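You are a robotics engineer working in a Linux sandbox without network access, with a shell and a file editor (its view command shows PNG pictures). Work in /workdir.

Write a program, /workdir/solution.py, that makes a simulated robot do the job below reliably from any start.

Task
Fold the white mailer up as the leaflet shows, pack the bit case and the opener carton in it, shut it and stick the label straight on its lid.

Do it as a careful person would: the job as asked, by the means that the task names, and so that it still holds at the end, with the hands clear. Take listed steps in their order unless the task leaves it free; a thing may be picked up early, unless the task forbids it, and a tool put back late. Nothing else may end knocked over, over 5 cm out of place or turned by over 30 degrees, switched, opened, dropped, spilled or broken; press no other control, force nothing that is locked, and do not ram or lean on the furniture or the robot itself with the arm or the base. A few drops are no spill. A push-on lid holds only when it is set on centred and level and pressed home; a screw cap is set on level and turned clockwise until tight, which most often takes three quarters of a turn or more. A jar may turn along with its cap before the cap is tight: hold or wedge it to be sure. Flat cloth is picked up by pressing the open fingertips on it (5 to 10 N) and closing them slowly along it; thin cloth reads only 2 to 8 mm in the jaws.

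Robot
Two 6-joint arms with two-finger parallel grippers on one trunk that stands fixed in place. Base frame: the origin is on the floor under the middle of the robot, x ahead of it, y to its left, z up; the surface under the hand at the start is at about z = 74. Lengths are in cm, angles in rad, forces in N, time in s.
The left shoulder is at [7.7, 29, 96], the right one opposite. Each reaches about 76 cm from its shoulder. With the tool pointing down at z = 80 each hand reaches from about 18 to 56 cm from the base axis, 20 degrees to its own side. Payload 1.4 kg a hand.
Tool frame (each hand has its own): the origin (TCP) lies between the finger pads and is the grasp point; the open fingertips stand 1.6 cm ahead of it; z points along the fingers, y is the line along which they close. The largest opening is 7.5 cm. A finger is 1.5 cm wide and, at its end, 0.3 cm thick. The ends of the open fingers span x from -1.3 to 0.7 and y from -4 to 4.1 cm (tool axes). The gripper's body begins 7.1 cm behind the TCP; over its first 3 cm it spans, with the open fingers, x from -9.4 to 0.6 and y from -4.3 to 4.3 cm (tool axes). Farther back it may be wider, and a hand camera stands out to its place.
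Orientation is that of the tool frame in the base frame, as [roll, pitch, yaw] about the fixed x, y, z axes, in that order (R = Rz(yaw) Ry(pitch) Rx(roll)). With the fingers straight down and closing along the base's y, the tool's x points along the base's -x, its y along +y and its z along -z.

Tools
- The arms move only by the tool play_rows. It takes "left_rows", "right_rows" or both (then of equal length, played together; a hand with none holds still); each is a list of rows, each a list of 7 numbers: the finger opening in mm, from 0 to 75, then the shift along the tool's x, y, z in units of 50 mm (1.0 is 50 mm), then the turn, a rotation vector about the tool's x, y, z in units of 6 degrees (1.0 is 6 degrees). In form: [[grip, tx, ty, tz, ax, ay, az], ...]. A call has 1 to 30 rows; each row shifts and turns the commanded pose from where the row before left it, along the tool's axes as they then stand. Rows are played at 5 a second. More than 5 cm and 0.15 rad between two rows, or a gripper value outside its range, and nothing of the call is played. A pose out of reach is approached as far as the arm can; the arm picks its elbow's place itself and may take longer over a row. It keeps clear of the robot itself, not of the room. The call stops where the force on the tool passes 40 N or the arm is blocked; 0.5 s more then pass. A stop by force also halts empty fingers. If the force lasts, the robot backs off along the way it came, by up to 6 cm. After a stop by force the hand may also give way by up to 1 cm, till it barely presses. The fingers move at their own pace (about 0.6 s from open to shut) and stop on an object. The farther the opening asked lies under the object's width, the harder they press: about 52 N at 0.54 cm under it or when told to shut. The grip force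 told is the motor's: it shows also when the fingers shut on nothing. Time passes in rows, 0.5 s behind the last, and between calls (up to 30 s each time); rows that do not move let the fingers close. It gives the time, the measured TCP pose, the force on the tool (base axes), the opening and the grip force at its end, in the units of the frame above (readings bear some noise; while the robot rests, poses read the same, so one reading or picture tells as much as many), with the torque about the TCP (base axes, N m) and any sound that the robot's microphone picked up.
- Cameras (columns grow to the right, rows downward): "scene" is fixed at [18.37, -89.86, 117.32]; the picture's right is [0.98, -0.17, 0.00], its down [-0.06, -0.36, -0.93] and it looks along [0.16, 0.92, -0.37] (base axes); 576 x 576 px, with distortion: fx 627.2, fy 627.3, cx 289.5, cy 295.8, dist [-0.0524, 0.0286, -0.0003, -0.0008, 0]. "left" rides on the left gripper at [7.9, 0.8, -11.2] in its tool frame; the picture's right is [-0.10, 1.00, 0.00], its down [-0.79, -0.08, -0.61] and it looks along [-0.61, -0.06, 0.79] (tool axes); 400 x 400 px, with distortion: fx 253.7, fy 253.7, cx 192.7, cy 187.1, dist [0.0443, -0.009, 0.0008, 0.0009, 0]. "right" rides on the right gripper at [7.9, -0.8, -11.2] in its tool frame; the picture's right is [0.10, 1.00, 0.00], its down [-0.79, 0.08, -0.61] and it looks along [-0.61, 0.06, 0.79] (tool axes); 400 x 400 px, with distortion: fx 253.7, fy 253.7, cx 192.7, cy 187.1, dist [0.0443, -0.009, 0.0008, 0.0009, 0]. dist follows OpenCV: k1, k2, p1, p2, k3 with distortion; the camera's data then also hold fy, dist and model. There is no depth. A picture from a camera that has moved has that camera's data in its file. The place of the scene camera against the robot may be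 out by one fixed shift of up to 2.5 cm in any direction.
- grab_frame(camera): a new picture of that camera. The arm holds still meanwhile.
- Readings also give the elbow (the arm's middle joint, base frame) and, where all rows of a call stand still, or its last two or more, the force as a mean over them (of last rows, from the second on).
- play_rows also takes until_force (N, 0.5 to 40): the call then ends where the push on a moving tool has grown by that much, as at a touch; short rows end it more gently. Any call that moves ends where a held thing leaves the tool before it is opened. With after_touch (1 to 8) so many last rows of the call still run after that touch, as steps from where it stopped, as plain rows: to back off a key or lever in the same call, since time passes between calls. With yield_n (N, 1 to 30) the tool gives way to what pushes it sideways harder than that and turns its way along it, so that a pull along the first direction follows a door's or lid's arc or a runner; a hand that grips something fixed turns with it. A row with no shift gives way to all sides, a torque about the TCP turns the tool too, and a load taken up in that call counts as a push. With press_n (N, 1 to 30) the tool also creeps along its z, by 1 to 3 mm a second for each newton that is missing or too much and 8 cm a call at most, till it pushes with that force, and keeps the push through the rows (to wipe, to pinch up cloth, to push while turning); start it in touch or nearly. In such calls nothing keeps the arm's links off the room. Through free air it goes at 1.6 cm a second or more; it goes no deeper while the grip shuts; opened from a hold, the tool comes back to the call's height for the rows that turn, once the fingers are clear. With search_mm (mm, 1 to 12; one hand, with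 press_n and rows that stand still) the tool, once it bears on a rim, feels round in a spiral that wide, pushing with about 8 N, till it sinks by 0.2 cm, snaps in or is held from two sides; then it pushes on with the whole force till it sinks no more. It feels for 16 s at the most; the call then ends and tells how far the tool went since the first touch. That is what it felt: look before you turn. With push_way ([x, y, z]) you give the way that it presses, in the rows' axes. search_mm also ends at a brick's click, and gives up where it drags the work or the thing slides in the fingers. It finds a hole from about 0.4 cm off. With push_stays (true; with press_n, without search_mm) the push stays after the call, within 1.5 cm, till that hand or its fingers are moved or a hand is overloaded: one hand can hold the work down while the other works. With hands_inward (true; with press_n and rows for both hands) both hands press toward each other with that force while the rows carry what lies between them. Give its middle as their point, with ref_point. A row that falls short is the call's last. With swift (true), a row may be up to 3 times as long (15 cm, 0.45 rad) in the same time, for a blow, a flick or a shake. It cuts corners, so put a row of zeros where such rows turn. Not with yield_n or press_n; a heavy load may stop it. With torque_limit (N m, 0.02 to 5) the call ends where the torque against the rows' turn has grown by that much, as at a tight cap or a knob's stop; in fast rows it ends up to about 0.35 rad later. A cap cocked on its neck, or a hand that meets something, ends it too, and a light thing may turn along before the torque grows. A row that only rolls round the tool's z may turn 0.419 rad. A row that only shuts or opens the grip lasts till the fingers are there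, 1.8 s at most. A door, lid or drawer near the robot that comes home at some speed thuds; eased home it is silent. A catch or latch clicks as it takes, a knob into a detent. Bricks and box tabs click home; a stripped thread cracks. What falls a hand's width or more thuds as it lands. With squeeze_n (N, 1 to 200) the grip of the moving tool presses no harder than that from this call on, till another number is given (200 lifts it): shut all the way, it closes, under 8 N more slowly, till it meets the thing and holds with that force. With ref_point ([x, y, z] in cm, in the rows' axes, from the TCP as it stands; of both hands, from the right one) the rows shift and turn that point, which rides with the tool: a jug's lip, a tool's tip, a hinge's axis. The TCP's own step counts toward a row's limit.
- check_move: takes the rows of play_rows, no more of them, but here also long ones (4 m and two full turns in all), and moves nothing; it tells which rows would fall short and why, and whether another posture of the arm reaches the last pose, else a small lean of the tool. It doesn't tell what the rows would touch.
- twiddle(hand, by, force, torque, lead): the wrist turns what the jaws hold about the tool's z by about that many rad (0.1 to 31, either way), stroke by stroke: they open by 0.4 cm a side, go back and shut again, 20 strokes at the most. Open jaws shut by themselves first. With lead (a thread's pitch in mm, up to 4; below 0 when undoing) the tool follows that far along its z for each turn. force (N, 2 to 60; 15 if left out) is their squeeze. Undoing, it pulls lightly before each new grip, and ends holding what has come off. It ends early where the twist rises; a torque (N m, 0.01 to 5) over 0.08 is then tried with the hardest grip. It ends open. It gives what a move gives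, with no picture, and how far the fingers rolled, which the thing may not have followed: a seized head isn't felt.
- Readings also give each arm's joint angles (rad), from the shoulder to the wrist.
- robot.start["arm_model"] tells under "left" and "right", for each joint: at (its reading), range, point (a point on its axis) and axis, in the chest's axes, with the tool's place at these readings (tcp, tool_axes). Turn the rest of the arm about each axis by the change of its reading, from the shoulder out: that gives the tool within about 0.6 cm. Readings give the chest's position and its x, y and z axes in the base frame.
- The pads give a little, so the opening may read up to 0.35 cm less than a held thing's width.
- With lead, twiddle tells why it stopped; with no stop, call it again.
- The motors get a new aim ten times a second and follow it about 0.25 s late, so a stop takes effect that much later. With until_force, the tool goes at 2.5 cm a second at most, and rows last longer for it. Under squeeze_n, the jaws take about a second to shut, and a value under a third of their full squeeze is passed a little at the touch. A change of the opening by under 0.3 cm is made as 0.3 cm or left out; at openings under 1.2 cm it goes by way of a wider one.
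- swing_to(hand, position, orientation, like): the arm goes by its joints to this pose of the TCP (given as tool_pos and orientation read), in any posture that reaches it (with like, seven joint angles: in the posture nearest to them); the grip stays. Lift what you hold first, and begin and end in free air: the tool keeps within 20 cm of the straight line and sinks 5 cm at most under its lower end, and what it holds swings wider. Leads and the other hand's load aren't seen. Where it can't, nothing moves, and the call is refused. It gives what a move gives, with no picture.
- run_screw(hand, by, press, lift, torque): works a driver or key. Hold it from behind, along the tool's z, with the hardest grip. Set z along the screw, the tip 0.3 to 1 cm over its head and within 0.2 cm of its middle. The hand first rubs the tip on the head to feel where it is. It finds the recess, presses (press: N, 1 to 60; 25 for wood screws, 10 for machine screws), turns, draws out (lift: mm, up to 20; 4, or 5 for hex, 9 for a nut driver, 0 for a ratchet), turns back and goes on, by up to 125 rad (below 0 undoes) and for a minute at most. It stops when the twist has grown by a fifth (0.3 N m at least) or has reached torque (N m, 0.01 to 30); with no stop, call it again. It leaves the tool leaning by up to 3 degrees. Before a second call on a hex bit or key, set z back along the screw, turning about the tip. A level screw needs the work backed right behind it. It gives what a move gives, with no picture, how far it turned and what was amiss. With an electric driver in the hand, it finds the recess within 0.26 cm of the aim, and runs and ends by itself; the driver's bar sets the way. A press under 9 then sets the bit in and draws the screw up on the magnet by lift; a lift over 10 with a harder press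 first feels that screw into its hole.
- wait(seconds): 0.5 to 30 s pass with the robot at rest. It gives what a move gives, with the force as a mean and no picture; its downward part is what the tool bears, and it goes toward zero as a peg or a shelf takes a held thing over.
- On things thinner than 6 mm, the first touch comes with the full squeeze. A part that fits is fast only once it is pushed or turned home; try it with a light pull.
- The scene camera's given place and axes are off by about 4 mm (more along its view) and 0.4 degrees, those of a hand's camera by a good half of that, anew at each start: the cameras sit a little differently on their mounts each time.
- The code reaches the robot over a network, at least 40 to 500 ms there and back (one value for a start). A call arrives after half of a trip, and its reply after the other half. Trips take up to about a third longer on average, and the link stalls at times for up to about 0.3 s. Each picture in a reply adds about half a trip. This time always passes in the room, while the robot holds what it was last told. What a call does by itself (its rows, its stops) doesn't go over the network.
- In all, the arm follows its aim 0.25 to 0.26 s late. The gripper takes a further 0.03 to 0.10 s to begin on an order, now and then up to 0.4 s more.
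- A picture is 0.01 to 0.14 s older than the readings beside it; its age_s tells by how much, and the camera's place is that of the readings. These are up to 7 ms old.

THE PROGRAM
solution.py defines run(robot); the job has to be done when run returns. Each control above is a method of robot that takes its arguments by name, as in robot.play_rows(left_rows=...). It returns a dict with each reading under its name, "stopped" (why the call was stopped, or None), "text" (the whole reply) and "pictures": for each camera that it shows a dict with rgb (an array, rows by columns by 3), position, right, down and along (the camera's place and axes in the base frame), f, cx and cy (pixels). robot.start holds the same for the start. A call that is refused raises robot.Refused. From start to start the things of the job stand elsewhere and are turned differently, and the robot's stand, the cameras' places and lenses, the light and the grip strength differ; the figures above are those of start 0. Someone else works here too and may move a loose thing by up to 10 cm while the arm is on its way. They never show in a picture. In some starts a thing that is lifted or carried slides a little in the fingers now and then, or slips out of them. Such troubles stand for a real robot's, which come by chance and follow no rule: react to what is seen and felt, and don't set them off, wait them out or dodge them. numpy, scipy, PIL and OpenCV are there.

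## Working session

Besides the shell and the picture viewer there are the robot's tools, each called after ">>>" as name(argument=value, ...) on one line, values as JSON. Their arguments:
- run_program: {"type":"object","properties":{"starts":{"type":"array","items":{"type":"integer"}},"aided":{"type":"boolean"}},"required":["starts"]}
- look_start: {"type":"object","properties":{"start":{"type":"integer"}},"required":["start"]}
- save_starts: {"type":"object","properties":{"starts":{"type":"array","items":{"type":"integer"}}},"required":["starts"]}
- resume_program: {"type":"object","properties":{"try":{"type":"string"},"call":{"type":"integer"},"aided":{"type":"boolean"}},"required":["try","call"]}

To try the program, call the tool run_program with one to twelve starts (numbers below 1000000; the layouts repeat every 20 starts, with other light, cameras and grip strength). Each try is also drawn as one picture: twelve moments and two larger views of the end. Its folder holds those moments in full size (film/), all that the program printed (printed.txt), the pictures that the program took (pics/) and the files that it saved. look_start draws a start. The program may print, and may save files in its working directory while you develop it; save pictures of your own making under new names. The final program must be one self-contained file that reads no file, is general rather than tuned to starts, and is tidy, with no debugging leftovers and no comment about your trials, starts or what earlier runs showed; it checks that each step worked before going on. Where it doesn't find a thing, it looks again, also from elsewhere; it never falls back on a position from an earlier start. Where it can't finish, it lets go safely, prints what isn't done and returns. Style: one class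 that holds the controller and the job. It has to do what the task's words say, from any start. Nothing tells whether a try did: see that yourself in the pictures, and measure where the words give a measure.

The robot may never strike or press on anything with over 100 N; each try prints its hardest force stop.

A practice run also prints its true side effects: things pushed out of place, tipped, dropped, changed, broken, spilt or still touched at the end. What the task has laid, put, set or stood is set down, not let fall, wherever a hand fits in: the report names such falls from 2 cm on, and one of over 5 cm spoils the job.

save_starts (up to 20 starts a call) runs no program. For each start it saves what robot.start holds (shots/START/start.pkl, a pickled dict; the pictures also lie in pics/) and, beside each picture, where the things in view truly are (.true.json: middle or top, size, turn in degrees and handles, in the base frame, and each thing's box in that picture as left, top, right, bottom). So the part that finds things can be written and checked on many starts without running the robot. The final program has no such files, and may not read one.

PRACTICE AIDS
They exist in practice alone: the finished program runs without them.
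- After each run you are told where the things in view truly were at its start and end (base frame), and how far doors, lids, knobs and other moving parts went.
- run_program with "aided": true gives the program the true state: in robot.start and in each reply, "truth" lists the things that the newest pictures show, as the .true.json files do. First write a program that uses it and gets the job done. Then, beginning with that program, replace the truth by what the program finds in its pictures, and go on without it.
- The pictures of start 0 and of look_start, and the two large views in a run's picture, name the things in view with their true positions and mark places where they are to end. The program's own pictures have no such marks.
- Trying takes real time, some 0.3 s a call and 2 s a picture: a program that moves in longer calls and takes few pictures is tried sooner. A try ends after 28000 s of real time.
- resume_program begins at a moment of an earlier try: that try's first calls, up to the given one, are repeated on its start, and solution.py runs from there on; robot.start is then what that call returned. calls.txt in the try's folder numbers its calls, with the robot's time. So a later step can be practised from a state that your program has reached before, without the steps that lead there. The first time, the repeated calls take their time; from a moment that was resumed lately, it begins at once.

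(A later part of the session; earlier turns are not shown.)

```bash
cd /workdir; cat src/4_steps.py; cat dev/dbg.py
```

```text
    # ------------------------------------------------------------ making room

    def item_grasp(self, item, target):
        """Tool axes, in the item's frame, and the target frame that leave the left arm most room to move."""
        choices = []
        for end, target_end, pitch in itertools.product((0, 180), (0, 180), (15, 30, 0, -12, 42)):
            axes, there = tool(end, pitch), target + vec(0, 0, target_end)
            room = min(self.slack(LEFT, [(z * EZ, axes) for z in (0.6, 9)], frame) for frame in (item, there))
            choices.append((min(room, 0.2) - abs(pitch - 15) / 600 + room / 50, axes, there))
        return max(choices, key=lambda choice: choice[0])[1:]

    def pick(self, name, target):
        """Grip the item so that it can be set down in the target frame. Returns the tool axes and that frame."""
        for _ in range(4):
            item = self.items[name] = self.find(LEFT, name, self.items.get(name))
            axes, there = self.item_grasp(item, target)
            self.fly(LEFT, (6 * EZ, axes), grip=75, frame=item)
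            seen = spot(self.shoot(LEFT), name)
            if seen and np.linalg.norm(seen[0][:2] - item[:2]) < 1.5 and abs(wrap(seen[0][2] - item[2], 180)) < 12:
                self.go(LEFT, (3.5 * EZ, axes), (0.7 * EZ, axes), step=1, frame=item)
                self.pinch(LEFT, f'the {name}', *SIZES[name][1] + vec(-0.5, 0.3), squeeze_n=ITEMS[name])
                return axes, there
        self.expect(False, f'the {name} does not stay where it is seen')

    def set_down(self, name, axes, frame, level):
        size = SIZES[name]
        self.go(LEFT, ((level + 0.55) * EZ, axes), step=1.2, frame=frame)
        self.expect(self.holds(LEFT, size[1] - 0.5, size[1] + 0.3), f'the {name} slipped from the fingers')
        self.set_grip(10 * self.opening(LEFT) + 10, LEFT, squeeze_n=200)
        self.go(LEFT, (10 * EZ, axes), free=True, frame=frame)

    def clear_table(self):
        """Set the things to be packed aside if they lie where the mailer will be folded."""
        def corners(name, frame):
            return to_base(frame, SIZES[name] * list(itertools.product((-.5, 0, .5), (-.5, .5), (0,))))[:, :2]

        places = self.items
        places.update({name: self.find(LEFT, name) for name in ITEMS})
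        for name, other in itertools.permutations(ITEMS):
            if corners(name, places[name])[:, 1].min() > 30:
                continue
            taken = np.vstack([corners(other, places[other]), to_base(self.box, RIM_POINTS)[:, :2]])
            sites = [vec(x, *site) for x in range(35, 56, 2) for site in ((35, 0), (39, 0), (43, 0), (38, 90))]
            site = max(sites, key=lambda site: min(np.linalg.norm(
                corners(name, site)[:, None] - taken, axis=2).min(), 6) - 0.03 * np.abs(site - (41, 34, 0)).sum())
            axes, site = self.pick(name, site)
            self.go(LEFT, (3.7 * EZ, axes), frame=places[name])
            self.go(LEFT, *self.swing(LEFT, (3.7 * EZ, axes), site), frame=site)
            self.set_down(name, axes, site, 0)
            places[name] = site

    def slide(self, target, point):
        """Slide the mailer to the target frame with both hands' fingertips on it."""
        start = self.box.copy()

        def touch(hand):
            return sided(hand, point + 0.2 * EZ, -58, 20, 0)

        felt = self.press({hand: self.swing(hand, shifted(touch(hand), z=6)) + [touch(hand)] for hand in HANDS},
                          8, grip=0, step=4)
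        frames = [start + (target - start) * (part, part, part ** 2) for part in np.linspace(0.2, 1, 5)]

        def dragged(hand):
            ways = [way_to_base(frame, pushing(felt[hand], 8)) for frame in frames]
            return [(way[0] - TABLE * EZ, *way[1:]) for way in ways]

        self.both(dragged, step=1.5, frame=ORIGIN)
        self.box = target.copy()
        self.both(lambda hand: [felt[hand], shifted(felt[hand], z=2), shifted(felt[hand], y=3 * SIDE[hand], z=7)], free=True)

    # ------------------------------------------------------------ front and back walls

    def lift_wing(self):
        """Crease the left wing so that it stands clear of the table and a finger fits under it."""
        axes = tool(14, 25, -8)

        def finger(y, z):
            way = by_finger((vec(17.5, y, z), axes), np.sign(axes[1, 1]), 45)
            return way[0] + 0.6 * axes[:, 0] * np.sign(axes[2, 0]), axes

        self.fly(LEFT, finger(14.1, 8), finger(14.1, 1.2), grip=45)
        hold = vec(15.5, 2, 0.6), tool(20, 26, 34)
        self.press({RIGHT: self.swing(RIGHT, shifted(hold, -1.5, -2, 7)) + [hold]}, 18, grip=0, step=4)
        self.go(LEFT, finger(14.1, -0.7), step=0.5)
        level = self.tip(LEFT)[0][2] - finger(14.1, 0)[0][2] + 0.12
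        self.go(LEFT, finger(14.1, level), finger(11.9, level), step=0.5)
        self.go(LEFT, *[finger(8.15 + 3.75 * cos(angle), level + 5.03 * sin(angle))
                        for angle in (1.5, 3, 4.5, 6, *np.linspace(8, 50, 7))], step=1.2)
        self.go(LEFT, shifted(self.aim(LEFT), y=4.1, z=1.5))
        self.go(RIGHT, hold, shifted(hold, x=-2, z=5), free=True)
        self.folds['left wing'] = 14

    def raise_lid(self):
        """Slip a finger under the creased wing, swing lid and back wall upright and pinch the lid."""
        def under(x, y, z):
            return by_finger((vec(x, y, z), tool(22, 0, -68)), 1, 75)

        self.go(LEFT, (vec(17, 15, 8), self.aim(LEFT)[1]), under(15.5, 16, 5), under(15.5, 15, 1.5),
                grip=75, free=True)
        hold = vec(-3, -5, 0.65), tool(75, 40)
        self.press({RIGHT: [shifted(hold, z=5.5), hold]}, 22, grip=50)
        self.go(LEFT, under(15.5, 15, 0.3), under(17, 10.3, 0.3), step=0.7)
        self.go(LEFT, *[lid_lift(angle) for angle in (*np.linspace(6, 66, 11), 75, 85, 96)], step=2)
        for grip in (50, 25, 0):
            self.go(LEFT, lid_lift(96, grip), grip=grip)
        self.expect(self.holds(LEFT), 'the left hand missed the lid')
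        self.go(LEFT, lid_pinch(98, 98, 7))
        self.go(RIGHT, shifted(hold, z=1), shifted(hold, -2, -6, 7.5), free=True)
        self.folds.update({'back': 91, 'lid': 8, 'left wing': 6})

    def fold_back_wall(self):
        """Overbend the back wall so that it stays upright, and bend the lid back out of the way."""
        self.box = FIRST_PLACE.copy()
        self.move({LEFT: [lid_pinch(98, 98, 2)], RIGHT: self.swing(RIGHT, sided(RIGHT, *PARKED))[-1:]}, step=1.5)
        self.withdraw(RIGHT)
        self.look({'back': 6, 'lid': 6})
        self.go(LEFT, *[lid_pinch(angle, angle, 7) for angle in np.linspace(100, 137, 9)], step=1.5)
        self.folds.update(back=136, lid=2)
        self.look({'back': 6, 'lid': 6})
        clear = vec(3, -14, 14), back_push(0)[1]
        self.fly(RIGHT, clear, back_push(136, off=4), grip=0, step=2.5)
        self.go(RIGHT, back_push(136), back_push(141, 12), step=1)
        self.move({LEFT: [lid_pinch(149, 137), lid_pinch(157, 135)], RIGHT: [back_push(149, 20), back_push(157, 28)]},
                  step=0.5)
        self.wait(2)
        self.go(LEFT, *[lid_pinch(154, lid) for lid in (127, 117, 107)], step=1)
        self.wait(4)
        self.go(LEFT, lid_pinch(154, 127))
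        self.move({LEFT: [lid_pinch(147, 121, 3), lid_pinch(139, 115, 7)],
                   RIGHT: [back_push(149, 14), back_push(141, 8)]}, step=0.5)
        self.go(RIGHT, back_push(138, off=4), clear, free=True)
        self.go(LEFT, *[lid_pinch(angle, angle - 24, 4) for angle in np.linspace(134, 96, 8)], step=2)
        self.go(LEFT, lid_pinch(96, 72), grip=50)
        self.folds.update({'back': 95, 'lid': -30, 'left back ear': -40})
        self.withdraw(RIGHT)
        self.look({'back': 8, 'lid': 8})

    def fold_front_wall(self):
        """Lift the blank by its lid to get a finger under the front wall, then overbend that wall."""
        back = self.folds['back']
        lid = back + self.folds['lid'] + 5

        def held(lift):
            return shifted(lid_pinch(back, lid), z=lift)

        def wall(angle, force=0, radius=3.3):
            return front_pinch(angle, force, radius, pitch=26, y=-5)

        def scoop(x, z):
            return vec(x, -5, z) + 3.75 * slope(46), wall(44)[1]

        self.go(LEFT, held(0))
        self.pinch(LEFT, 'the lid')
        self.fly(RIGHT, (vec(-9, -9, 12), wall(70)[1]), scoop(-12.4, 3), scoop(-12.4, 0.9), grip=75, step=2.5)
        self.go(LEFT, held(3), held(6.8), step=1.5)
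        self.go(RIGHT, scoop(-9.3, 0.9), step=1)
        self.go(LEFT, held(0.8), step=1.2)
        for grip in (50, 25, 0):
            self.go(RIGHT, blend(wall(44)[:2], scoop(-9.3, 0.9), grip / 75), grip=grip)
        self.expect(self.holds(RIGHT), 'the right hand missed the front wall')
        self.go(LEFT, held(0.3), grip=45)
        self.go(RIGHT, wall(50, 6), *[wall(angle, 10) for angle in (60, 75, 90)], step=1.5)
        self.go(LEFT, shifted(held(0), y=9, z=3), free=True)
        self.folds['front'] = 87
        self.withdraw(LEFT)
        self.look({'front': 5, 'back': 5, 'lid': 5})
        hold = vec(2.6, 5.5, 0.65), tool(-90, 32, 8)
        self.fly(LEFT, shifted(hold, -2.6, 9.5, 9.5), shifted(hold, z=2.5), grip=0, step=2.5)
        self.press({LEFT: [hold]}, 23)
        self.go(RIGHT, wall(88, radius=3.8))
        self.set_grip(20, RIGHT)
        self.go(RIGHT, wall(72, radius=4.5), wall(60, radius=8), free=True)
        self.go(RIGHT, front_push(30, radius=7.5), front_push(30), grip=0, free=True)
        self.go(RIGHT, *[front_push(angle) for angle in np.linspace(50, 138, 9)],
                front_push(146, 14), front_push(156, 27), step=1.5)
        self.wait(6)
        self.go(RIGHT, *[front_push(angle) for angle in np.linspace(142, 72, 8)])
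        self.folds.update({'front': 93, 'left front ear': -38})
        self.go(RIGHT, front_pinch(75, radius=8.5), front_pinch(92, radius=8.5), free=True)
        self.set_grip(35, RIGHT)
        self.go(RIGHT, front_pinch(92), step=1.5)
        self.pinch(RIGHT, 'the front wall')
        self.go(RIGHT, front_pinch(92, 10))
        self.go(LEFT, shifted(hold, z=1), shifted(hold, -1.6, 0.5, 8.5), shifted(hold, -2, 10, 12), free=True)
        self.go(RIGHT, front_pinch(92, 15))

    # ------------------------------------------------------------ side walls

    def fold_ears(self, hand):
        """Overbend the two ears on this hand's side, so that they stay turned in."""
        def back(angle, turned=None):
            turned = angle if turned is None else turned
            axes = sided(hand, ORIGIN, np.interp(turned, [-50, 30, 100], [0, 12, 35]),
                         np.interp(turned, [-50, 100], [5, -8]), -58)[1]
            return ear_point(hand, 'back', angle, 83), axes

        def front(angle, turned=None):
            roll = np.interp(angle if turned is None else turned, [110, 150], [0, -15])
            return ear_point(hand, 'front', angle, 90), sided(hand, ORIGIN, -75, 50, roll)[1]

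        side = SIDE[hand]
        self.fly(hand, *[sided(hand, point, 0, 5, -58) for point in ((9, 20, 9), (11, 15, 2.4), (10.8, 11.6, 2.2))],
                 grip=0, step=2.5)
        self.go(hand, *[back(angle) for angle in np.linspace(-30, 158, 11)], step=1.2)
        self.wait(4)
        self.go(hand, *[back(angle, 100) for angle in (130, 105, 80, 60)], shifted(back(60, 100), y=4 * side, z=3),
                step=1.5, free=True)
        self.go(hand, sided(hand, (-3, 20, 11), -30, 30, -25), shifted(front(-58), -2, 4 * side, 3),
                shifted(front(-58), x=-1), free=True)
        self.go(hand, *[front(angle) for angle in np.linspace(-40, 158, 11)], step=1.2)
        self.wait(4)
        self.go(hand, *[front(angle, 0) for angle in (130, 105, 80, 60)], shifted(front(60), y=4 * side, z=4),
                step=1.5, free=True)
        self.folds.update({f'{hand} front ear': 85, f'{hand} back ear': 87})

    def raise_flap(self, hand):
        """The other hand lifts the box for a moment, so that a finger gets under the long side flap."""
        holder = OTHER[hand]
        if holder == RIGHT:
            up = front_pinch(80, 6), front_pinch(62), shifted(front_pinch(62), z=3.5)
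            down = front_pinch(64), front_pinch(90, 15)
        else:
            up, down = (side_pinch(LEFT), side_pinch(LEFT, 6.5)), (side_pinch(LEFT), side_pinch(LEFT, force=15))
        self.fly(hand, flap_push(hand, 24, 9, 0, -30), flap_push(hand, 25, 3, 0, -50), flap_push(hand, 24.5, 1, 0, -50),
                 grip=0, step=2.5)
        self.go(holder, *up)
        self.go(hand, flap_push(hand, 20.3, 0.9, 0, -50), step=1)
        self.go(holder, *down, step=1)
        self.go(hand, flap_push(hand, 19.8, 1.8, 0, -48), step=1.2)
        self.folds.update({f'{hand} outer': 6, f'{hand} top': 6, f'{hand} inner': 5})
        self.look({f'{hand} {name}': 6 for name in ('outer', 'top', 'inner')})
        self.go(hand, *[flap_push(hand, *place) for place in (
            (19, 3, 5, -42), (17.8, 4.8, 18, -36), (15.8, 6.8, 30, -30), (13, 8.7, 33, -25))], step=1.2)

    def roll_flap(self, hand):
        """Roll the flap over the ears into a double wall and press its tabs into the floor's slots."""
        self.go(hand, flap_push(hand, 12, 9, 33, -20, 65, x=-1), grip=65, step=1.2)
        self.go(hand, *[flap_push(hand, y, z, 33, roll, 65, x=-1) for y, z, roll in (
            (10, 9.7, -15), (7.5, 9.7, -20), (5.3, 8.6, -22), (4, 7, -22))], step=1.2)
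        for inner, outer in (((4, 5.8), (9.8, 4.3)), ((4.6, 4.2), (9.7, 3.7)), ((5.2, 3.2), (9.8, 3.3)),
                             ((6, 2.4), (9.8, 2.8)), ((6.8, 2.3), (9.8, 2.6))):
            way, grip = astride(hand, inner, outer)
            self.go(hand, way, grip=grip, step=0.5)
        self.go(hand, side_pinch(hand, 2.4, y=8.6, roll=5), grip=0)
        self.go(hand, side_pinch(hand, 2.4, y=8.8), side_pinch(hand, 2.4, roll=-4), side_pinch(hand, 2.4), step=0.1)
        self.set_grip(0, hand, squeeze_n=14)
        self.go(hand, side_pinch(hand, 1.4, force=14), step=0.3)
        self.go(hand, side_pinch(hand, 2.4), grip=35, squeeze_n=200)
        self.go(hand, side_pinch(hand, 10.5), free=True)
        self.folds.update({f'{hand} {name}': angle for name, angle in (
            ('outer', 90), ('top', 81), ('inner', 98), ('front ear', 89), ('back ear', 89))})

    def fold_side(self, hand):
        self.withdraw(hand)
        self.look({'back': 5, 'lid': 5})
        self.fold_ears(hand)
        self.withdraw(hand)
        self.look({f'{hand} front ear': 10, f'{hand} back ear': 10})
        self.raise_flap(hand)
        self.roll_flap(hand)
        self.withdraw(hand)
        self.look({f'{hand} outer': 10, 'back': 5, 'lid': 5})

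    def take_by_side(self):
        self.fly(LEFT, side_pinch(LEFT, 11), side_pinch(LEFT, 8), grip=35)
        self.go(LEFT, side_pinch(LEFT))
        self.pinch(LEFT, 'the side wall', 0.6, 1.3)

    def shift_box(self, target):
        """The left hand, holding the side wall, takes the box to the target frame and holds it down."""
< truncated lines 271-344 >
...     back, lid = self.lid_angles()

        def clamp(places, grip=None, **options):
            ways = {hand: [wing_clamp(hand, back, *place, grip) for place in places] for hand in HANDS}
            self.both(lambda hand: [way for way, _ in ways[hand]], grip=ways[LEFT][-1][1], **options)

        clamp([(lid, 11.5, 3.5)], 55)
        clamp([(lid, 8.5, 3.5), (lid, 6.1, 3.3)], 55, step=1)
        for y, over in ((5.6, 2.8), (5, 2), (4.6, 1.3)):
            clamp([(lid, y, over)], step=0.5)
        for first, last in ((lid + 8, 85), (93, 110), (115, 135)):
            clamp([(angle, 4.6, 1.3) for angle in np.linspace(first, last, 4)])
        self.wait(4)
        clamp([(130, 5.8, 2.8), (120, 8, 3.2), (115, 10, 3.2)], 40, step=1.2)
        self.both(lambda hand: [shifted(self.aim(hand), y=SIDE[hand], z=5)], free=True)
        self.folds.update({'lid': 12, 'left wing': 95, 'right wing': 95})

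    def shut(self):
        """Lower the lid with the left hand while the right steers the tuck flap in behind the front wall."""
        back, lid = 87, self.lid_angles()[1]
        tuck = self.folds['tuck']
        start = tuck_push(back, lid, tuck, 1.2)
        self.move({LEFT: self.swing(LEFT, (vec(10, 12, 14), tool(-90, 45))) + [lid_push(back, lid, off=2.5)],
                   RIGHT: self.swing(RIGHT, shifted(start, y=-14, z=1)) + [shifted(start, y=-4, z=2)]},
                  grip=0, free=True)
        self.go(RIGHT, shifted(start, z=0.7),
                *[tuck_push(back, angle, tuck + 0.35 * (angle - lid), 1.2) for angle in np.linspace(lid, 126, 5)], step=1)
        self.go(LEFT, lid_push(back, 122, off=2), lid_push(back, 122), lid_push(back, 128), step=0.8)
        self.move({LEFT: [lid_push(back, angle) for angle in (132, 136, 140)],
                   RIGHT: [tuck_push(back, angle, tuck + 8, 1.2) for angle in (130, 132, 134)]}, step=0.8)
        self.go(RIGHT, tuck_push(back, 136, tuck - 12, 2.5), tuck_push(back, 140, tuck - 10),
                *[tuck_push(back, 140, angle) for angle in np.linspace(tuck, 106, 6)], step=0.7)
        for angle, bend in ((146, 106), (151, 106), (156, 104), (160, 102)):
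            self.move({LEFT: [lid_push(back, angle)], RIGHT: [tuck_push(back, angle, bend)]}, step=0.5)
        self.go(RIGHT, shifted(self.aim(RIGHT), x=-1.5, z=0.3), (vec(-8, -8, 12), self.aim(RIGHT)[1]), step=1)
        self.go(LEFT, *[lid_push(back, angle) for angle in (167, 174, 180)], lid_push(back, 180, 15), step=0.5)
        self.wait(6)
        self.go(LEFT, *[lid_push(back, angle) for angle in (180, 170, 160, 130)], step=0.7)
        self.folds.update({'back': 89, 'lid': 92, 'tuck': 88, 'left wing': 90, 'right wing': 90})

    # ------------------------------------------------------------ the label

    def label_way(self, axes, height):
        """The grip on the label's near end, this high over the lid, with the far end lying in its place."""
        free_length = SIZES['label'][0] - LABEL_GRIP
        x = SIZES['label'][0] / 2 - np.sqrt(free_length ** 2 - min(height, 4) ** 2)
        return vec(x, -1.75, LID_TOP + height), axes

    def label_grasp(self, label):
        """The tool axes, in the label's frame, that leave the right arm most room both to peel and to lay it."""
        def room(choice):
            axes, grip = label_axes(*choice), vec(LABEL_GRIP - SIZES['label'][0] / 2, 0, LABEL_HEIGHT)
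            peel = [(grip + offset, axes) for offset in ((-4, 0, 4), (-4, 0, 0.8), ORIGIN, (1, 0, 8))]
            lay = [self.label_way(axes, 7), self.label_way(axes, 0.7), shifted(self.label_way(axes, 1.2), x=-3, z=4)]
            return min(self.slack(RIGHT, peel, label), self.slack(RIGHT, lay, self.box), 0.2) - choice[0] / 500

        return label_axes(*max(itertools.product(range(25, 61, 5), range(10, 56, 5)), key=room))

    def peel_label(self, label, axes):
        grip = vec(LABEL_GRIP - SIZES['label'][0] / 2, 0, LABEL_HEIGHT), axes
        self.fly(RIGHT, shifted(grip, x=-4, z=4), shifted(grip, x=-4, z=0.8), grip=30, frame=label)
        self.go(RIGHT, shifted(grip, x=-2, z=0.3), grip, step=0.8, frame=label)
        self.set_grip(0, RIGHT)
        self.go(RIGHT, *[shifted(grip, x=x, z=z) for x, z in ((0, 1), (0.3, 2.5), (0.8, 4.5), (1, 7), (0, 9))],
                step=0.6, frame=label)

    def stick_label(self, axes):
        """Lay the label down from its far end, hold that end, let go and rub the label flat."""
        def rub(x, y=-1.75, z=0, force=0):
            return pushing((vec(x, y, LID_TOP + 0.4 + z), tool(-90, 40)), force)

        self.fly(RIGHT, self.label_way(axes, 8), step=2.5)
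        self.go(RIGHT, *[self.label_way(axes, height) for height in (4.2, 3.4, 2.4, 1.4, 0.7)], step=0.5)
        self.fly(LEFT, rub(3, 8, 5), rub(2.8, z=2), grip=0)
        self.go(LEFT, rub(2.8), rub(2.8, force=6), step=0.6)
        release = self.label_way(axes, 1.2)
        self.go(RIGHT, release, grip=12)
        self.go(RIGHT, shifted(release, x=-3, z=0.6), step=0.5)
        self.go(RIGHT, shifted(release, x=-3, z=4), free=True)
        self.withdraw(RIGHT)
        for y in (-1.75, 0, -3.5):
            self.go(LEFT, rub(2.8, y, z=0.6), rub(2.8, y), rub(2.8, y, force=6), rub(-3.3, y, force=6),
                    rub(-3.3, y), rub(-3.3, y, z=0.8), step=1)
        self.go(LEFT, rub(-3, z=3), rub(0, 10, 8), free=True)

    # ------------------------------------------------------------ the whole job

    def prepare(self):
        self.find_blank([self.develop(camera, picture) for camera, picture in self.robot.start['pictures'].items()])
        self.survey(WIDE_STATIONS)

    def centre(self):
        self.withdraw(LEFT)
        self.look()
        self.slide(vec(np.clip(self.box[0] - 1.5, 28, 36), 0, 0), vec(4.5, 8, CARD))

    def close_survey(self):
        self.survey(CLOSE_STATIONS)

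    def wings(self):
        self.withdraw(LEFT, RIGHT)
        self.look({'lid': 6, 'tuck': 8, 'left wing': 8, 'right wing': 8})
        self.crease_wings()
        self.look({'lid': 6})
        self.flatten_wings()

    def shut_box(self):
        self.withdraw(LEFT, RIGHT)
        self.look({'lid': 10, 'tuck': 8, 'left wing': 8, 'right wing': 8})
        self.shut()

    def label(self):
        self.withdraw(LEFT, RIGHT)
        self.look({'lid': 8})
        label = self.find(RIGHT, 'label')
        axes = self.label_grasp(label)
        self.peel_label(label, axes)
        self.stick_label(axes)
        self.withdraw(LEFT)

    def stages(self):
        return [
            ('prepare', self.prepare), ('clear', self.clear_table), ('centre', self.centre),
            ('survey', self.close_survey), ('wing', self.lift_wing), ('lid', self.raise_lid),
            ('back', self.fold_back_wall), ('front', self.fold_front_wall),
            ('left', lambda: self.fold_side(LEFT)), ('swap', self.change_holder),
            ('right', lambda: self.fold_side(RIGHT)), ('tuck', self.crease_tuck),
            ('case', lambda: self.pack('bit case', CARD)), ('carton', lambda: self.pack('opener carton', CARD + 1.9)),
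            ('wings', self.wings), ('shut', self.shut_box), ('label', self.label)]


def run(robot):
    for _, stage in MailerJob(robot).stages():
        stage()
"""development harness: logging, checkpoints, truth for look()"""
import sys,os,re,pickle,inspect,builtins,traceback,time,copy
sys.path.insert(0,'/workdir/dev')
import job
from job import *
np.set_printoptions(suppress=True,precision=1,linewidth=220)
NAME={'front':'front wall','back':'back wall','lid':'lid','tuck':'tuck flap'}
for h in HANDS: NAME.update({f'{h} {a}':f'{h} {b}' for a,b in (('front ear','front ear'),('back ear','back ear'),('wing','lid wing'),('outer','outer wall'),('top','wall top'),('inner','inner wall'))})
SHORT={k:k.replace('left ','L').replace('right ','R').replace('front ear','fe').replace('back ear','be') for k in NAME}
PLUMB={'move','go','both','fly','press','set_grip','pinch','withdraw','play','g','<lambda>','log_call','clamp','wait','shoot','<dictcomp>','<listcomp>'}
_log=open('log.txt','w')
def log(*a): builtins.print(*a,file=_log,flush=True)
class Count:
    def __init__(s,r): s._r=r; s.n=0; s.start=r.start; s.Refused=r.Refused; s.truth={}; s.fresh=set(); s.upd(r.start); s.clock=0
    def upd(s,r):
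        s.clock=r.get('clock',0) or getattr(s,'clock',0); s.fresh=set()
        for t in r.get('truth') or []: k=t['name'].replace('white mailer ',''); s.truth[k]=t; s.fresh.add(k)
    def __getattr__(s,k):
        f=getattr(s._r,k)
        def g(**kw):
            s.n+=1; r=f(**kw); s.upd(r); return r
        return g
def true_frame(T):
    m=T['white mailer']; yaw=wrap(m['yaw']+90,180); est=[(yaw,1/0.3)]
    return vec(*m['centre'][:2],yaw)
class Dbg(MailerJob):
    use_truth=True
    def __init__(s,robot):
        super().__init__(Count(robot)); s.anchor=None; s.trace=[]; s.stage=''; s.nlook=0; s.shots=[]; s.last={}
    @property
    def aided(s): return bool(s.robot.truth)
    def true_box(s):
        T=s.robot.truth; f=true_frame(T); ys=[f[2]]; w=[1.]
        for k in ('front wall','back wall','left outer wall','right outer wall'):
            if k in s.robot.fresh:
                a=T[k]['axis']; ys.append(f[2]+wrap(np.degrees(np.arctan2(a[1],a[0]))-f[2],90)); w.append(1.)
        f[2]=np.average(ys,weights=w); return f
    def mine(s,f):
        if s.anchor is None: return f
        t,m=s.anchor; return vec(*to_base(m,to_frame(t,(f[0],f[1],TABLE)))[:2],f[2]+m[2]-t[2])
    def true_state(s):
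        T=s.robot.truth; st={k:T[v]['now'] for k,v in NAME.items() if v in T}; st.update(zip(('x','y','yaw'),s.mine(s.true_box()))); return st
    def where(s):
        for f in inspect.stack(0)[1:]:
            if f.function not in PLUMB and f.function!='where': return f'{f.function}:{f.lineno}'
    def report(s):
        if not s.aided: return ''
        st=s.true_state(); b=frame_of(st); out=[f"{SHORT[k]}{'' if NAME[k] in s.robot.fresh else '?'} {st[k]:.0f}" for k in NAME if k in st and abs(st[k]-s.last.get(k,0))>1.5]
        for k in NAME:
            if k in st and abs(st[k]-s.last.get(k,0))>1.5: s.last[k]=st[k]
        d=np.r_[to_frame(s.box,(b[0],b[1],TABLE))[:2],b[2]-s.box[2]]; tilt=s.robot.truth['white mailer']['tilt']
        if np.abs((d-s.last.get('box',ORIGIN))*(1,1,0.2)).max()>0.15 or tilt: out.append(f'box{d}'+(f't{tilt}' if tilt else '')); s.last['box']=d
        return '| '+' '.join(out) if out else ''
    def log_call(s,hands,stop=None):
        r=s.reading; t=f"{s.robot.n} [{r['clock']:.0f}] {s.where()}"
        for h in hands:
            p,R=s.tip(h); a=s.aim(h); t+=f" {h[0].upper()}{p} e{p-a[0]} F{(rot_z(-s.box[2])@r[h+'_contact_force']).round().astype(int)} o{r[h+'_opening']}"
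        odd=[l[:130] for l in r['text'].split('\n') if not l.startswith(('left_','right_','chest','clock','stops so far','truth')) and 'joints allow' not in l and 'changed by as much' not in l and l.strip()]
        log(re.sub(r'\[ +','[',re.sub(r'  +',' ',t)),s.report(),*(['!!',stop] if stop else []),*odd)
        s.trace.append(dict(n=s.robot.n,stage=s.stage,where=s.where(),box=s.box.copy(),tips={h:s.tip(h,ORIGIN) for h in HANDS},open={h:s.opening(h) for h in HANDS},state=s.true_state() if s.aided else None,
            things={k:s.robot.truth[k] for k in SIZES if k in s.robot.fresh},reading={k:v for k,v in r.items() if k not in('pictures','truth','text')}))
    def play(s,path,**o):
        stop=super().play(path,**o); s.log_call(list(path[0]),stop); return stop
    def wait(s,t): super().wait(t); s.log_call([])
    def shoot(s,c):
        shot=super().shoot(c); s.shots.append(shot); s.fresh_truth=getattr(s,'fresh_truth',set())|s.robot.fresh; return shot
    def dump(s,tag,**kw):
        slim=[{k:v for k,v in x.items() if k not in('hue','green','light')} for x in s.shots]; s.shots=[]; s.nlook+=1
        pickle.dump(dict(shots=slim,stage=s.stage,where=s.where(),hues=s.wood_hues,errors=s.errors,truth=s.true_state() if s.aided else None,fresh=s.fresh_truth,things={k:s.robot.truth.get(k) for k in SIZES},anchor=s.anchor,
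            tips={h:s.tip(h,ORIGIN) for h in HANDS},open={h:s.opening(h) for h in HANDS},**kw),open(f'{tag}_{s.robot.n:03d}.pkl','wb')); s.fresh_truth=set()
    def survey(s,stations):
        s.shots=[]; cal=job.calibrate
        def spy(*a):
            out=cal(*a); log('misfits',[m['camera'][0] for m,*_ in a[0]],out[2]); return out
        job.calibrate=spy
        try: super().survey(stations)
        finally: job.calibrate=cal; s.dump('survey',box=s.box.copy())
        if s.aided: s.anchor=(s.true_box(),s.box.copy()); log('anchor',s.anchor)
        for h in HANDS: log(h,np.degrees(s.errors[h][:6]),s.errors[h][6:]/ERROR_SPREAD[6:])
    def find(s,hand,name,near=None):
        s.shots=[]
        try:
            f=super().find(hand,name,near)
            if s.aided and name in s.robot.truth:
                t=s.robot.truth[name]; g=s.mine(vec(*t['centre'][:2],t['yaw']+90*(name=='label'))); log('found',name,f,'error',(f-g)[:2].round(2).tolist(),round(wrap(f[2]-g[2],180),1),'pictures',len(s.shots))
            return f
        finally: s.dump('find',name=name)
    def look(s,spreads=None,**kw):
        s.shots=[]; prior=dict(s.folds,x=s.box[0],y=s.box[1],yaw=s.box[2])
        if s.use_truth:
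            for c in (LEFT,RIGHT,'scene'): s.shoot(c)
            st=s.true_state(); s.dump('look',prior=prior,spreads=spreads,kw=kw)
            s.box=frame_of(st); s.folds.update({k:st[k] for k in NAME if k in st})
        else:
            try: super().look(spreads,**kw)
            finally: s.dump('look',prior=prior,spreads=spreads,kw=kw,result=dict(s.folds,x=s.box[0],y=s.box[1],yaw=s.box[2]))
        log(s.robot.n,'LOOK',s.where(),s.box,{SHORT[k]:round(v) for k,v in s.folds.items() if k in SHORT and abs(v)>1.5})
        if s.aided and not s.use_truth:
            st=s.true_state(); log('   error',s.box-frame_of(st),{SHORT[k]:round(s.folds[k]-st[k]) for k in NAME if k in st and abs(s.folds[k]-st[k])>2.5})
    def save(s,name):
        d={k:v for k,v in s.__dict__.items() if k not in('robot','trace','shots','reading')}
        pickle.dump((d,s.robot.n,s.robot.truth),open(f'ck_{name}.pkl','wb')); pickle.dump(s.trace,open('trace.pkl','wb')); log('==',name,'call',s.robot.n)
    def load(s,run,name):
        d,s.robot.n,s.robot.truth=pickle.load(open(f'/workdir/runs/{run}/ck_{name}.pkl','rb')); s.robot.upd(s.robot.start); s.__dict__.update(d)
def run_stages(robot,resume=None,upto=None,cls=Dbg,**attrs):
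    j=cls(robot); S=j.stages(); names=[n for n,_ in S]
    if resume: j.load(*resume); S=S[names.index(resume[1]):]
    j.__dict__.update(attrs)
    try:
        for name,f in S:
            j.stage=name; j.save(name); f()
            if name==upto: break
        j.save('end')
    except Exception as e:
        log(traceback.format_exc()[-900:]); print('FAILED',j.stage,e); pickle.dump(j.trace,open('trace.pkl','wb'))
        j.shots=[]
        for c in (LEFT,RIGHT,'scene'): j.shoot(c)
        j.dump('fail')
```

```bash
cd /workdir; sed -n 265,350p src/4_steps.py; cat dev/dry.py; cat dev/ana.py; cat solution.py
```

```text
        self.fly(LEFT, side_pinch(LEFT, 11), side_pinch(LEFT, 8), grip=35)
        self.go(LEFT, side_pinch(LEFT))
        self.pinch(LEFT, 'the side wall', 0.6, 1.3)

    def shift_box(self, target):
        """The left hand, holding the side wall, takes the box to the target frame and holds it down."""
        self.go(LEFT, side_pinch(LEFT, 3.6))
        self.box = target.copy()
        self.go(LEFT, side_pinch(LEFT, 3.6), side_pinch(LEFT), side_pinch(LEFT, force=12), step=2)

    def change_holder(self):
        self.take_by_side()
        self.go(RIGHT, front_pinch(90), grip=30)
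        self.go(RIGHT, front_pinch(90, radius=9), (vec(-8, -16, 14), tool(45, 20)), free=True)
        self.shift_box(SECOND_PLACE)

    # ------------------------------------------------------------ tuck flap, packing, wings, shutting

    def lid_angles(self):
        return self.folds['back'], self.folds['back'] + self.folds['lid']

    def crease_tuck(self):
        self.withdraw(RIGHT, to=PARKED)
        self.fly(RIGHT, sided(RIGHT, *PARKED), frame=TUCK_PLACE)
        self.shift_box(TUCK_PLACE)
        self.withdraw(RIGHT)
        self.look({'lid': 6, 'tuck': 8})
        back, lid = self.lid_angles()
        self.fly(RIGHT, tuck_pinch(back, lid, 32, 4, -16), tuck_pinch(back, lid, 32, y=-11), grip=75, step=2.5)
        self.go(RIGHT, tuck_pinch(back, lid, 32), step=1.5)
        self.pinch(RIGHT, 'the tuck flap')
        self.go(RIGHT, *[tuck_pinch(back, lid + (47 - lid) * part, 32 + 78 * part) for part in np.linspace(0.1, 1, 10)])
        self.wait(3)
        self.go(RIGHT, *[tuck_pinch(back, 47 + (lid - 47) * part, 110 - 48 * part) for part in np.linspace(0.2, 1, 5)])
        self.set_grip(30, RIGHT)
        self.go(RIGHT, tuck_pinch(back, lid, 62, 5, -12), free=True)
        self.folds['tuck'] = 58
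        self.withdraw(RIGHT)
        self.shift_box(LAST_PLACE)
        self.go(LEFT, side_pinch(LEFT))
        self.set_grip(35, LEFT)
        self.go(LEFT, side_pinch(LEFT, 11), free=True)

    def pack(self, name, level):
        self.withdraw(LEFT)
        self.look({'lid': 6, 'tuck': 8})
        self.withdraw(RIGHT, to=PARKED)
        axes, inside_box = self.pick(name, vec(*to_base(self.box, 0.3 * EX)[:2], self.box[2] - 90))
        self.go(LEFT, (10.5 * EZ, axes), frame=self.items[name])
        over = to_frame(inside_box, to_base(self.box, (-1, 18, 10.5)))
        self.go(LEFT, *self.swing(LEFT, (over, axes), inside_box), (10 * EZ, axes), step=3, frame=inside_box)
        self.set_down(name, axes, inside_box, level)
        self.go(LEFT, (over, axes), step=4, free=True, frame=inside_box)

    def crease_wings(self):
        """Pinch both wings and twist each in turn, while the other hand steadies the lid."""
        back, lid = self.lid_angles()

        def wing(hand, angle, **offsets):
            return wing_pinch(hand, back, lid, angle, **offsets)

        self.both(lambda hand: self.swing(hand, wing(hand, 28, aside=3.5, along=11)) + [wing(hand, 28, aside=2)],
                  grip=75)
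        self.both(lambda hand: [wing(hand, 28), wing(hand, 35)], step=1.2)
        self.set_grip(0, LEFT, RIGHT)
        self.expect(self.holds(LEFT) and self.holds(RIGHT), 'a hand missed its wing')
        self.move({LEFT: [wing(LEFT, angle) for angle in np.linspace(45, 120, 9)], RIGHT: [wing(RIGHT, 40)]})
        self.wait(3)
        self.move({LEFT: [wing(LEFT, angle) for angle in np.linspace(110, 45, 8)],
                   RIGHT: [wing(RIGHT, angle) for angle in np.linspace(40, 120, 9)]})
        self.wait(3)
        self.move({LEFT: [wing(LEFT, angle) for angle in np.linspace(50, 65, 6)],
                   RIGHT: [wing(RIGHT, angle) for angle in np.linspace(110, 65, 6)]})
        self.set_grip(30, LEFT, RIGHT)
        self.both(lambda hand: [wing(hand, 65, depth=8), wing(hand, 50, depth=10)], free=True)
        self.folds.update({'left wing': 62, 'right wing': 62})

    def flatten_wings(self):
        """Clamp both wings against the lid, so that they stay at a right angle, and crease the lid forwards."""
        back, lid = self.lid_angles()

        def clamp(places, grip=None, **options):
            ways = {hand: [wing_clamp(hand, back, *place, grip) for place in places] for hand in HANDS}
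            self.both(lambda hand: [way for way, _ in ways[hand]], grip=ways[LEFT][-1][1], **options)

        clamp([(lid, 11.5, 3.5)], 55)
"""dry run: reach and clearance of every row over the 20 layouts"""
import sys; sys.path.insert(0,'/workdir/dev')
import numpy as np, pickle, job, collections
from job import *
import plan
from lay import truth
np.set_printoptions(suppress=True,precision=1,linewidth=200)
EASEL=[((57.5,17),(61.4,-24)),((57.9,15),(62.5,-27)),((69.6,12),(61.4,-28.6)),((72.5,16),(70.4,-28)),((62.9,40),(65,-2.5)),((56.8,17),(69,-23.6)),((68.6,21),(78.6,-19)),((67.5,13),(68,-29)),((59,3),(64.6,-39)),((66,1.4),(69.6,-41)),((62.5,19),(60,-24)),((67,29),(76,-12)),((75,41),(72.5,-1)),((60,13),(63.6,-30)),((59.3,14),(60,-28.6)),((74.6,11),(70,-31)),((61,16),(65.7,-27.5)),((64,21),(60,-22)),((60,16),(64.3,-26)),((75,16),(68,-27))]
def hull(h,p,R,g): return plan.Hand(h,p+R@TIP-TABLE*EZ,R,int(round(g/15)*15),(0,0,0))
def boxdist(P,frame,half,top):
    Q=(P-[frame[0],frame[1],0])@rot_z(frame[2]); return np.maximum(np.maximum(np.abs(Q[:,0])-half[0],np.abs(Q[:,1])-half[1]),Q[:,2]-top).min()
class Dry(MailerJob):
    def __init__(s,n,every=2):
        st=pickle.load(open(f'/workdir/shots/{n}/start.pkl','rb')); s.T=T=truth(n); s.n=n; s.every=every
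        class Rb: start=st
        super().__init__(Rb); m=T['white mailer']; s.true0=vec(*m['centre'][:2],wrap(m['yaw']+90,180))
        s.real={k:vec(*T[k]['centre'][:2],T[k]['yaw']) for k in ITEMS}; l=T['label']; s.lab=vec(*l['centre'][:2],l['yaw']+90)
        s.feeder=vec(*to_base(s.lab,(4.3,0,0))[:2],s.lab[2]); s.worst={}; s.stage=''; s.rows=collections.Counter(); s.calls=0; s.poses=[]; s.busy=None; s.hulls={}; s.time=0
    def read_pose(s,h): return s.commanded[h] if h in s.commanded else super().read_pose(h)
    def note(s,kind,v,info):
        k=(s.stage,kind)
        if v<s.worst.get(k,(99,))[0]: s.worst[k]=(round(float(v),1),s.n,info)
    def play(s,path,**o):
        s.calls+=1; s.time+=0.8
        import inspect; ln,fn=[(f.lineno,f.function) for f in inspect.stack(0)[1:9] if f.function not in('move','go','both','fly','press','set_grip','pinch','withdraw')][0]
        for i,poses in enumerate(path):
            n=len(list(s.rows_to(poses).values())[0]); s.rows[s.stage]+=n; s.time+=0.2*n
            for h,(p,R) in poses.items():
                q,m=inverse(h,p,R); j=np.argmin(np.minimum(q-JOINT_RANGE[:,0],JOINT_RANGE[:,1]-q)); s.note('reach',np.degrees(m),f'{h[0]}{ln}:{i}/{len(path)}j{j+1}')
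                if i==len(path)-1: s.poses.append((s.stage,h,p,R))
            if i%s.every and i!=len(path)-1: continue
            for h in HANDS:
                if h in poses or h not in s.hulls: s.hulls[h]=hull(h,*s.commanded[h],s.grips[h])
            for h in poses:
                a=s.hulls[h]; P=np.vstack(a.P); tag=f'{h[0]}{ln}:{i}/{len(path)}'; W=np.vstack(a.P[:13])
                s.note('plate',np.maximum(W[:,0]-16,W[:,2]-12.5).min()+0.8,tag); s.note('table',np.vstack(a.P[6:])[:,2].min(),tag)
                if s.stage!='label' or h==LEFT: s.note('feeder',boxdist(P,s.feeder,(6.7,6),7.5),tag)
                else: s.note('feeder',boxdist(np.vstack(a.P[6:]),s.feeder,(6,6),7.5),tag)
                A,B=np.array(EASEL[s.n],float); t=(B-A)/np.linalg.norm(B-A); u=(P[:,:2]-A)@t; d=(P[:,:2]-A)@[t[1],-t[0]]+0.3*P[:,2]
                s.note('easel',np.maximum(np.maximum(d,np.maximum(-u,u-np.linalg.norm(B-A))),P[:,2]-30).min(),tag)
                if s.swung and s.boxcheck and s.stage not in('prepare','clear','centre','survey'):
                    T,S=placed_panels(dict(s.folds,x=s.box[0],y=s.box[1],yaw=s.box[2])); X=np.einsum('nij,nj->ni',T[RIM_PANEL],RIM_POINTS)+S[RIM_PANEL]-TABLE*EZ
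                    dd=a.dist(X[X[:,2]>0.4] if (X[:,2]>0.4).any() else X[:1]-99); s.note(f'box{h[0]}{ln}',dd[0],tag+dd[1])
                for k,f in s.real.items():
                    if k!=s.busy and not(fn=='pick' and k==s.last): s.note('item',boxdist(P,f,SIZES[k]/2,1.9),tag)
            P=np.vstack(s.hulls[RIGHT].P); Q=np.vstack(s.hulls[LEFT].P)
            if P[:,1].max()>Q[:,1].min()-3: s.note('hands',s.hulls[LEFT].dist(P[P[:,1]>Q[:,1].min()-3])[0],f'{ln}:{i}/{len(path)}')
        s.swung=False
    swung=False; boxcheck=len(sys.argv)>3
    def swing(s,*a,**k): s.swung=True; return super().swing(*a,**k)
    def holds(s,*a): return True
    def opening(s,h): return 4.8
    def wait(s,t): s.time+=t
    def look(s,*a,**k): pass
    def develop(s,*a): pass
    def find_blank(s,*a): s.box=s.true0.copy()
    def survey(s,stations):
        frame = vec(np.clip(s.box[0], 30, 36), np.clip(s.box[1], -8, 8), 0)
        for st in stations: s.both(lambda hand: s.swing(hand, sided(hand, *st), frame),grip=75, step=4, free=True, frame=frame)
    def shoot(s,c): return s
    def pick(s,name,*a):
        s.busy=None; return super().pick(name,*a)
    def pinch(s,h,what,*a,**k):
        if what[4:] in ITEMS: s.busy=what[4:]
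        super().pinch(h,what,*a,**k)
    def set_down(s,name,axes,frame,level):
        super().set_down(name,axes,frame,level); s.busy=None
        if level: s.real.pop(name)
        else: s.real[name]=frame.copy()
def _spot(s,name): s.last=name; return (s.lab if name=='label' else s.real[name]).copy(),0
job.spot=_spot
LIMIT=dict(reach=10,plate=1.5,table=1,feeder=2,easel=2,item=1,hands=1.5)
def run(starts,upto=None,cls=Dry,every=2,quiet=False):
    W=collections.defaultdict(list)
    for n in starts:
        d=cls(n,every)
        for name,f in d.stages():
            d.stage=name; f()
            if name==upto: break
        for k,v in d.worst.items(): W[k].append(v)
    if not quiet:
        print('time',round(d.time),'calls',d.calls,dict(d.rows))
        for k,v in W.items():
            bad=sorted(x for x in v if x[0]<LIMIT.get(k[1],1.5))
            if bad: print(k,len(bad),*[f'{a}@{b}[{c}]' for a,b,c in bad[:5]])
    return d,W
if __name__=='__main__':
    run(eval(sys.argv[1]),sys.argv[2] if len(sys.argv)>2 else None)
import sys,glob,pickle; sys.path.insert(0,'/workdir/dev')
import job
from job import *
np.set_printoptions(suppress=True,precision=2,linewidth=220)
def redevelop(x,hues,errors=None):
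    s=dict(x)
    if errors is not None: s['eye'],s['axes']=camera_pose(x['mount'],errors[x['mount']['camera']])
    hue,s['green'],s['light']=shades(x['rgb']); h=hues[x['mount']['camera']]; s['hue']=hue-(np.median(h) if h else -0.4)
    table=(np.abs(s['hue'])<0.12)&(s['light']>np.log(35))
    for k,u in(('green',-0.2),('light',np.log(110))): s[k]-=np.median(s[k][table]) if table.sum()>500 else u
    return s
def load(f): return pickle.load(open(f,'rb'))
def mine(anchor,f):
    t,m=anchor; return vec(*to_base(m,to_frame(t,(f[0],f[1],TABLE)))[:2],f[2]+m[2]-t[2])
def sheet(ims,cols,size=400,gamma=0.8):
    ims=[cv2.resize(i,(size,size),interpolation=cv2.INTER_AREA if i.shape[0]>size else cv2.INTER_CUBIC) for i in ims]; ims+=[ims[0]*0]*(-len(ims)%cols)
    cv2.imwrite('/workdir/tmp/a.png',(255*(np.vstack([np.hstack(ims[i:i+cols]) for i in range(0,len(ims),cols)])[...,::-1]/255.)**gamma).astype(np.uint8))
import sys; sys.path.insert(0,'/workdir/dev')
from dbg import *
def run(robot):
    j=Dbg(robot); fr=vec(38,0,0); j.find_blank(); j.shots=[]
    for st in pickle.load(open('/workdir/tmp/stations.pkl','rb')):
        try: j.both(lambda h:j.swing(h,sided(h,*st),fr),grip=75,step=4,free=True,frame=fr)
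        except RuntimeError: pass
        for h in HANDS: j.shoot(h)
    j.dump('cal',box=j.box); pickle.dump(j.trace,open('trace.pkl','wb'))
```

```bash
cd /workdir; cat tmp/ms.py; cat tmp/ms2.py; ls runs | tail -15; ls runs/098_start12 | head -30
```

```text
import sys; sys.path.insert(0,'/workdir/dev')
from ana import *
from scipy.optimize import minimize
D=load('sight2.pkl')
def fk(h,q,L):
    side=SIDE[h]; sw=rotation(-side*q[0]*EZ)@rotation(L[8]*EX); up=sw@rotation(q[1]*EY)@rotation(L[9]*EZ+L[10]*EX); lo=up@rotation((q[2]-np.pi/2)*EY)@rotation(L[11]*EZ+L[12]*EX)
    li=lo@rotation((q[3]-np.pi/2)*EY)@rotation(L[13]*EZ); wr=li@rotation(side*(q[4]-np.pi/2)*EX)@rotation(L[14]*EY); ax=wr@rotation(side*q[5]*EZ)@DOWN
    p=shoulder(h)+(2+L[0])*sw[:,0]+(26.4+L[1])*up[:,2]+lo@(24.5+L[2],L[7],6+L[3])-(7.4+L[4])*li[:,2]+L[5]*wr[:,0]+L[6]*wr[:,1]
    return p+ax@WRIST_TO_TCP,ax
G=dict(zero=6,mt=3,mr=3,sag=6,bt=3,br=3,gain=6,lash=6,dirn=6,fric=6,link=8,tilt=7,s1=12,s2=12,s3=12,cart=9,cubic=6,quad=6)
cuts=np.cumsum(list(G.values())); N=cuts[-1]; Q0=np.radians([10,20,110,30,80,-20])
def pose(m,x):
    P=dict(zip(G,np.split(x,cuts))); q=m['joints']; h=m['camera']; t=m['torques']
    dq=P['zero']+P['sag']*t+P['gain']*(q-Q0)+P['lash']*np.tanh(t/0.03)+P['dirn']*np.sign(q-m['prev'])+P['fric']*m['jt']+P['quad']*(q-Q0)**2+P['cubic']*(q-Q0)**3
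    for k,n in((1,'s1'),(2,'s2'),(3,'s3')): dq=dq+P[n][:6]*np.sin(k*q)+P[n][6:]*np.cos(k*q)
    p,a=fk(h,q+dq,np.r_[P['link'],P['tilt']]); c=vec(35,0,TABLE); Rb=rotation(P['br']); p=Rb@(p-c)+c+P['bt']+P['cart'].reshape(3,3)@(p-c)/30; a=Rb@a
    return p+a@(m['eye']+P['mt']),a@rotation(P['mr'])@m['axes'],p
def prep():
  A={}
  for run,(fr,S) in D.items():
    for h in HANDS:
        T=[(m,s) for m,s in S if m['camera']==h]
        for m,s in T:
            p,a,P,Ax=forward(h,m['joints']); m['jt']=np.cross(Ax,p-P)@np.array(m['force'])/100
        def res(x):
            out=[]
            for m,s in T:
                e,a,_=pose(m,x); out.append(np.r_[to_frame(fr,e)-s[0],rotation_vector(rot_z(-fr[2])@a@s[1].T)])
            return np.array(out)
        Wh=np.array([np.linalg.inv(np.linalg.cholesky(s[2]+POSE_SCATTER)) for m,s in T]); x=np.zeros(N); sg=np.r_[ERROR_SPREAD]
        for it in range(3):
            r=res(x); n=24 if it<2 else N; J=np.stack([(res(x+1e-5*u)-r)/1e-5 for u in np.eye(N)[:n]],-1)
            if it==2: break
            Jw=(Wh@J).reshape(-1,24); x[:24]-=np.linalg.solve(Jw.T@Jw+np.diag(sg**-2),Jw.T@(Wh@r[...,None]).ravel()+x[:24]/sg**2)
        mis=np.linalg.norm((Wh@r[...,None])[...,0],axis=1); k=mis<12
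        print(run,h,np.degrees(x[:6]).round(1),x[18:21],np.degrees(x[21:24]),np.median(mis).round(1),mis.max().round(1))
        A[run,h]=dict(y=(J@x-r)[k],J=J[k],C=np.array([s[2] for m,s in T])[k],T=[t for t,kk in zip(T,k) if kk])
  pickle.dump(A,open('ms.pkl','wb'))
if __name__=='__main__': prep()
from ms import *
A=load('ms.pkl')
base=dict(zero=np.radians([1,1,1,3,3,3]),mt=.2,mr=.004,sag=np.array([.002]*3+[.02]*3),bt=1.,br=.012,gain=.01,lash=.005,dirn=.002,fric=np.array([.002]*3+[.02]*3),link=.2,tilt=.005,s1=.01,s2=.005,s3=.003,cart=.2,cubic=.005,quad=.005)
def spreads(sc): return np.concatenate([np.broadcast_to(base[g]*sc.get(g,0)+1e-9,(n,)) for g,n in G.items()])
def white(sc):
    out=[]
    for a in A.values():
        W=np.linalg.inv(np.linalg.cholesky(a['C']*sc['c']**2+np.diag(np.repeat([.07*sc['p'],.003*sc['r']],3)**2)))
        out.append(((W@a['J']).reshape(-1,N),(W@a['y'][...,None]).ravel(),np.log(np.einsum('kii->ki',W)).sum()))
    return out
def evid(sc,sol=False):
    s=spreads(sc); k=s>1e-8; tot=0; X=[]
    for J,y,ld in white(sc):
        Js=J[:,k]*s[k]; H=Js.T@Js+np.eye(k.sum()); b=Js.T@y; z=np.linalg.solve(H,b); tot+=-.5*(y@y-b@z)-.5*np.linalg.slogdet(H)[1]+ld
        x=np.zeros(N); x[k]=z*s[k]; X.append(x)
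    return np.array(X) if sol else tot
def tune(sc,keys):
    f=lambda z:-evid({**sc,**dict(zip(keys,np.exp(z)))}); r=minimize(f,np.log([sc.get(k,1) for k in keys]),method='L-BFGS-B',bounds=[(-4,3)]*len(keys),options=dict(maxiter=25,eps=1e-3)); return {**sc,**dict(zip(keys,np.exp(r.x)))},-r.fun
if __name__=='__main__':
    sc=dict.fromkeys(['zero','mt','mr','sag','bt','br','c','p','r'],1.); sc,e0=tune(sc,list(sc)); fm=lambda sc:{k:round(float(v),2) for k,v in sc.items()}; print(e0,fm(sc))
    for rnd in range(3):
        R={g:tune(sc,[g,'p','r']) for g in G if g not in sc}; print({g:round(r[1]-e0) for g,r in R.items()})
        sc=max(R.values(),key=lambda r:r[1])[0]; sc,e0=tune(sc,list(sc)); print(e0,fm(sc))
    pickle.dump(sc,open('sc.pkl','wb'))
090_start11
091_start11
092_start11
093_start11
094_start11
095_start11
096_start11
097_start1
097_start12
097_start19
098_start12
098_start15
098_start31
098_start4
098_start6
cal_111.pkl
calls.txt
film
film.png
log.txt
pics
printed.txt
solution.py
trace.pkl
```

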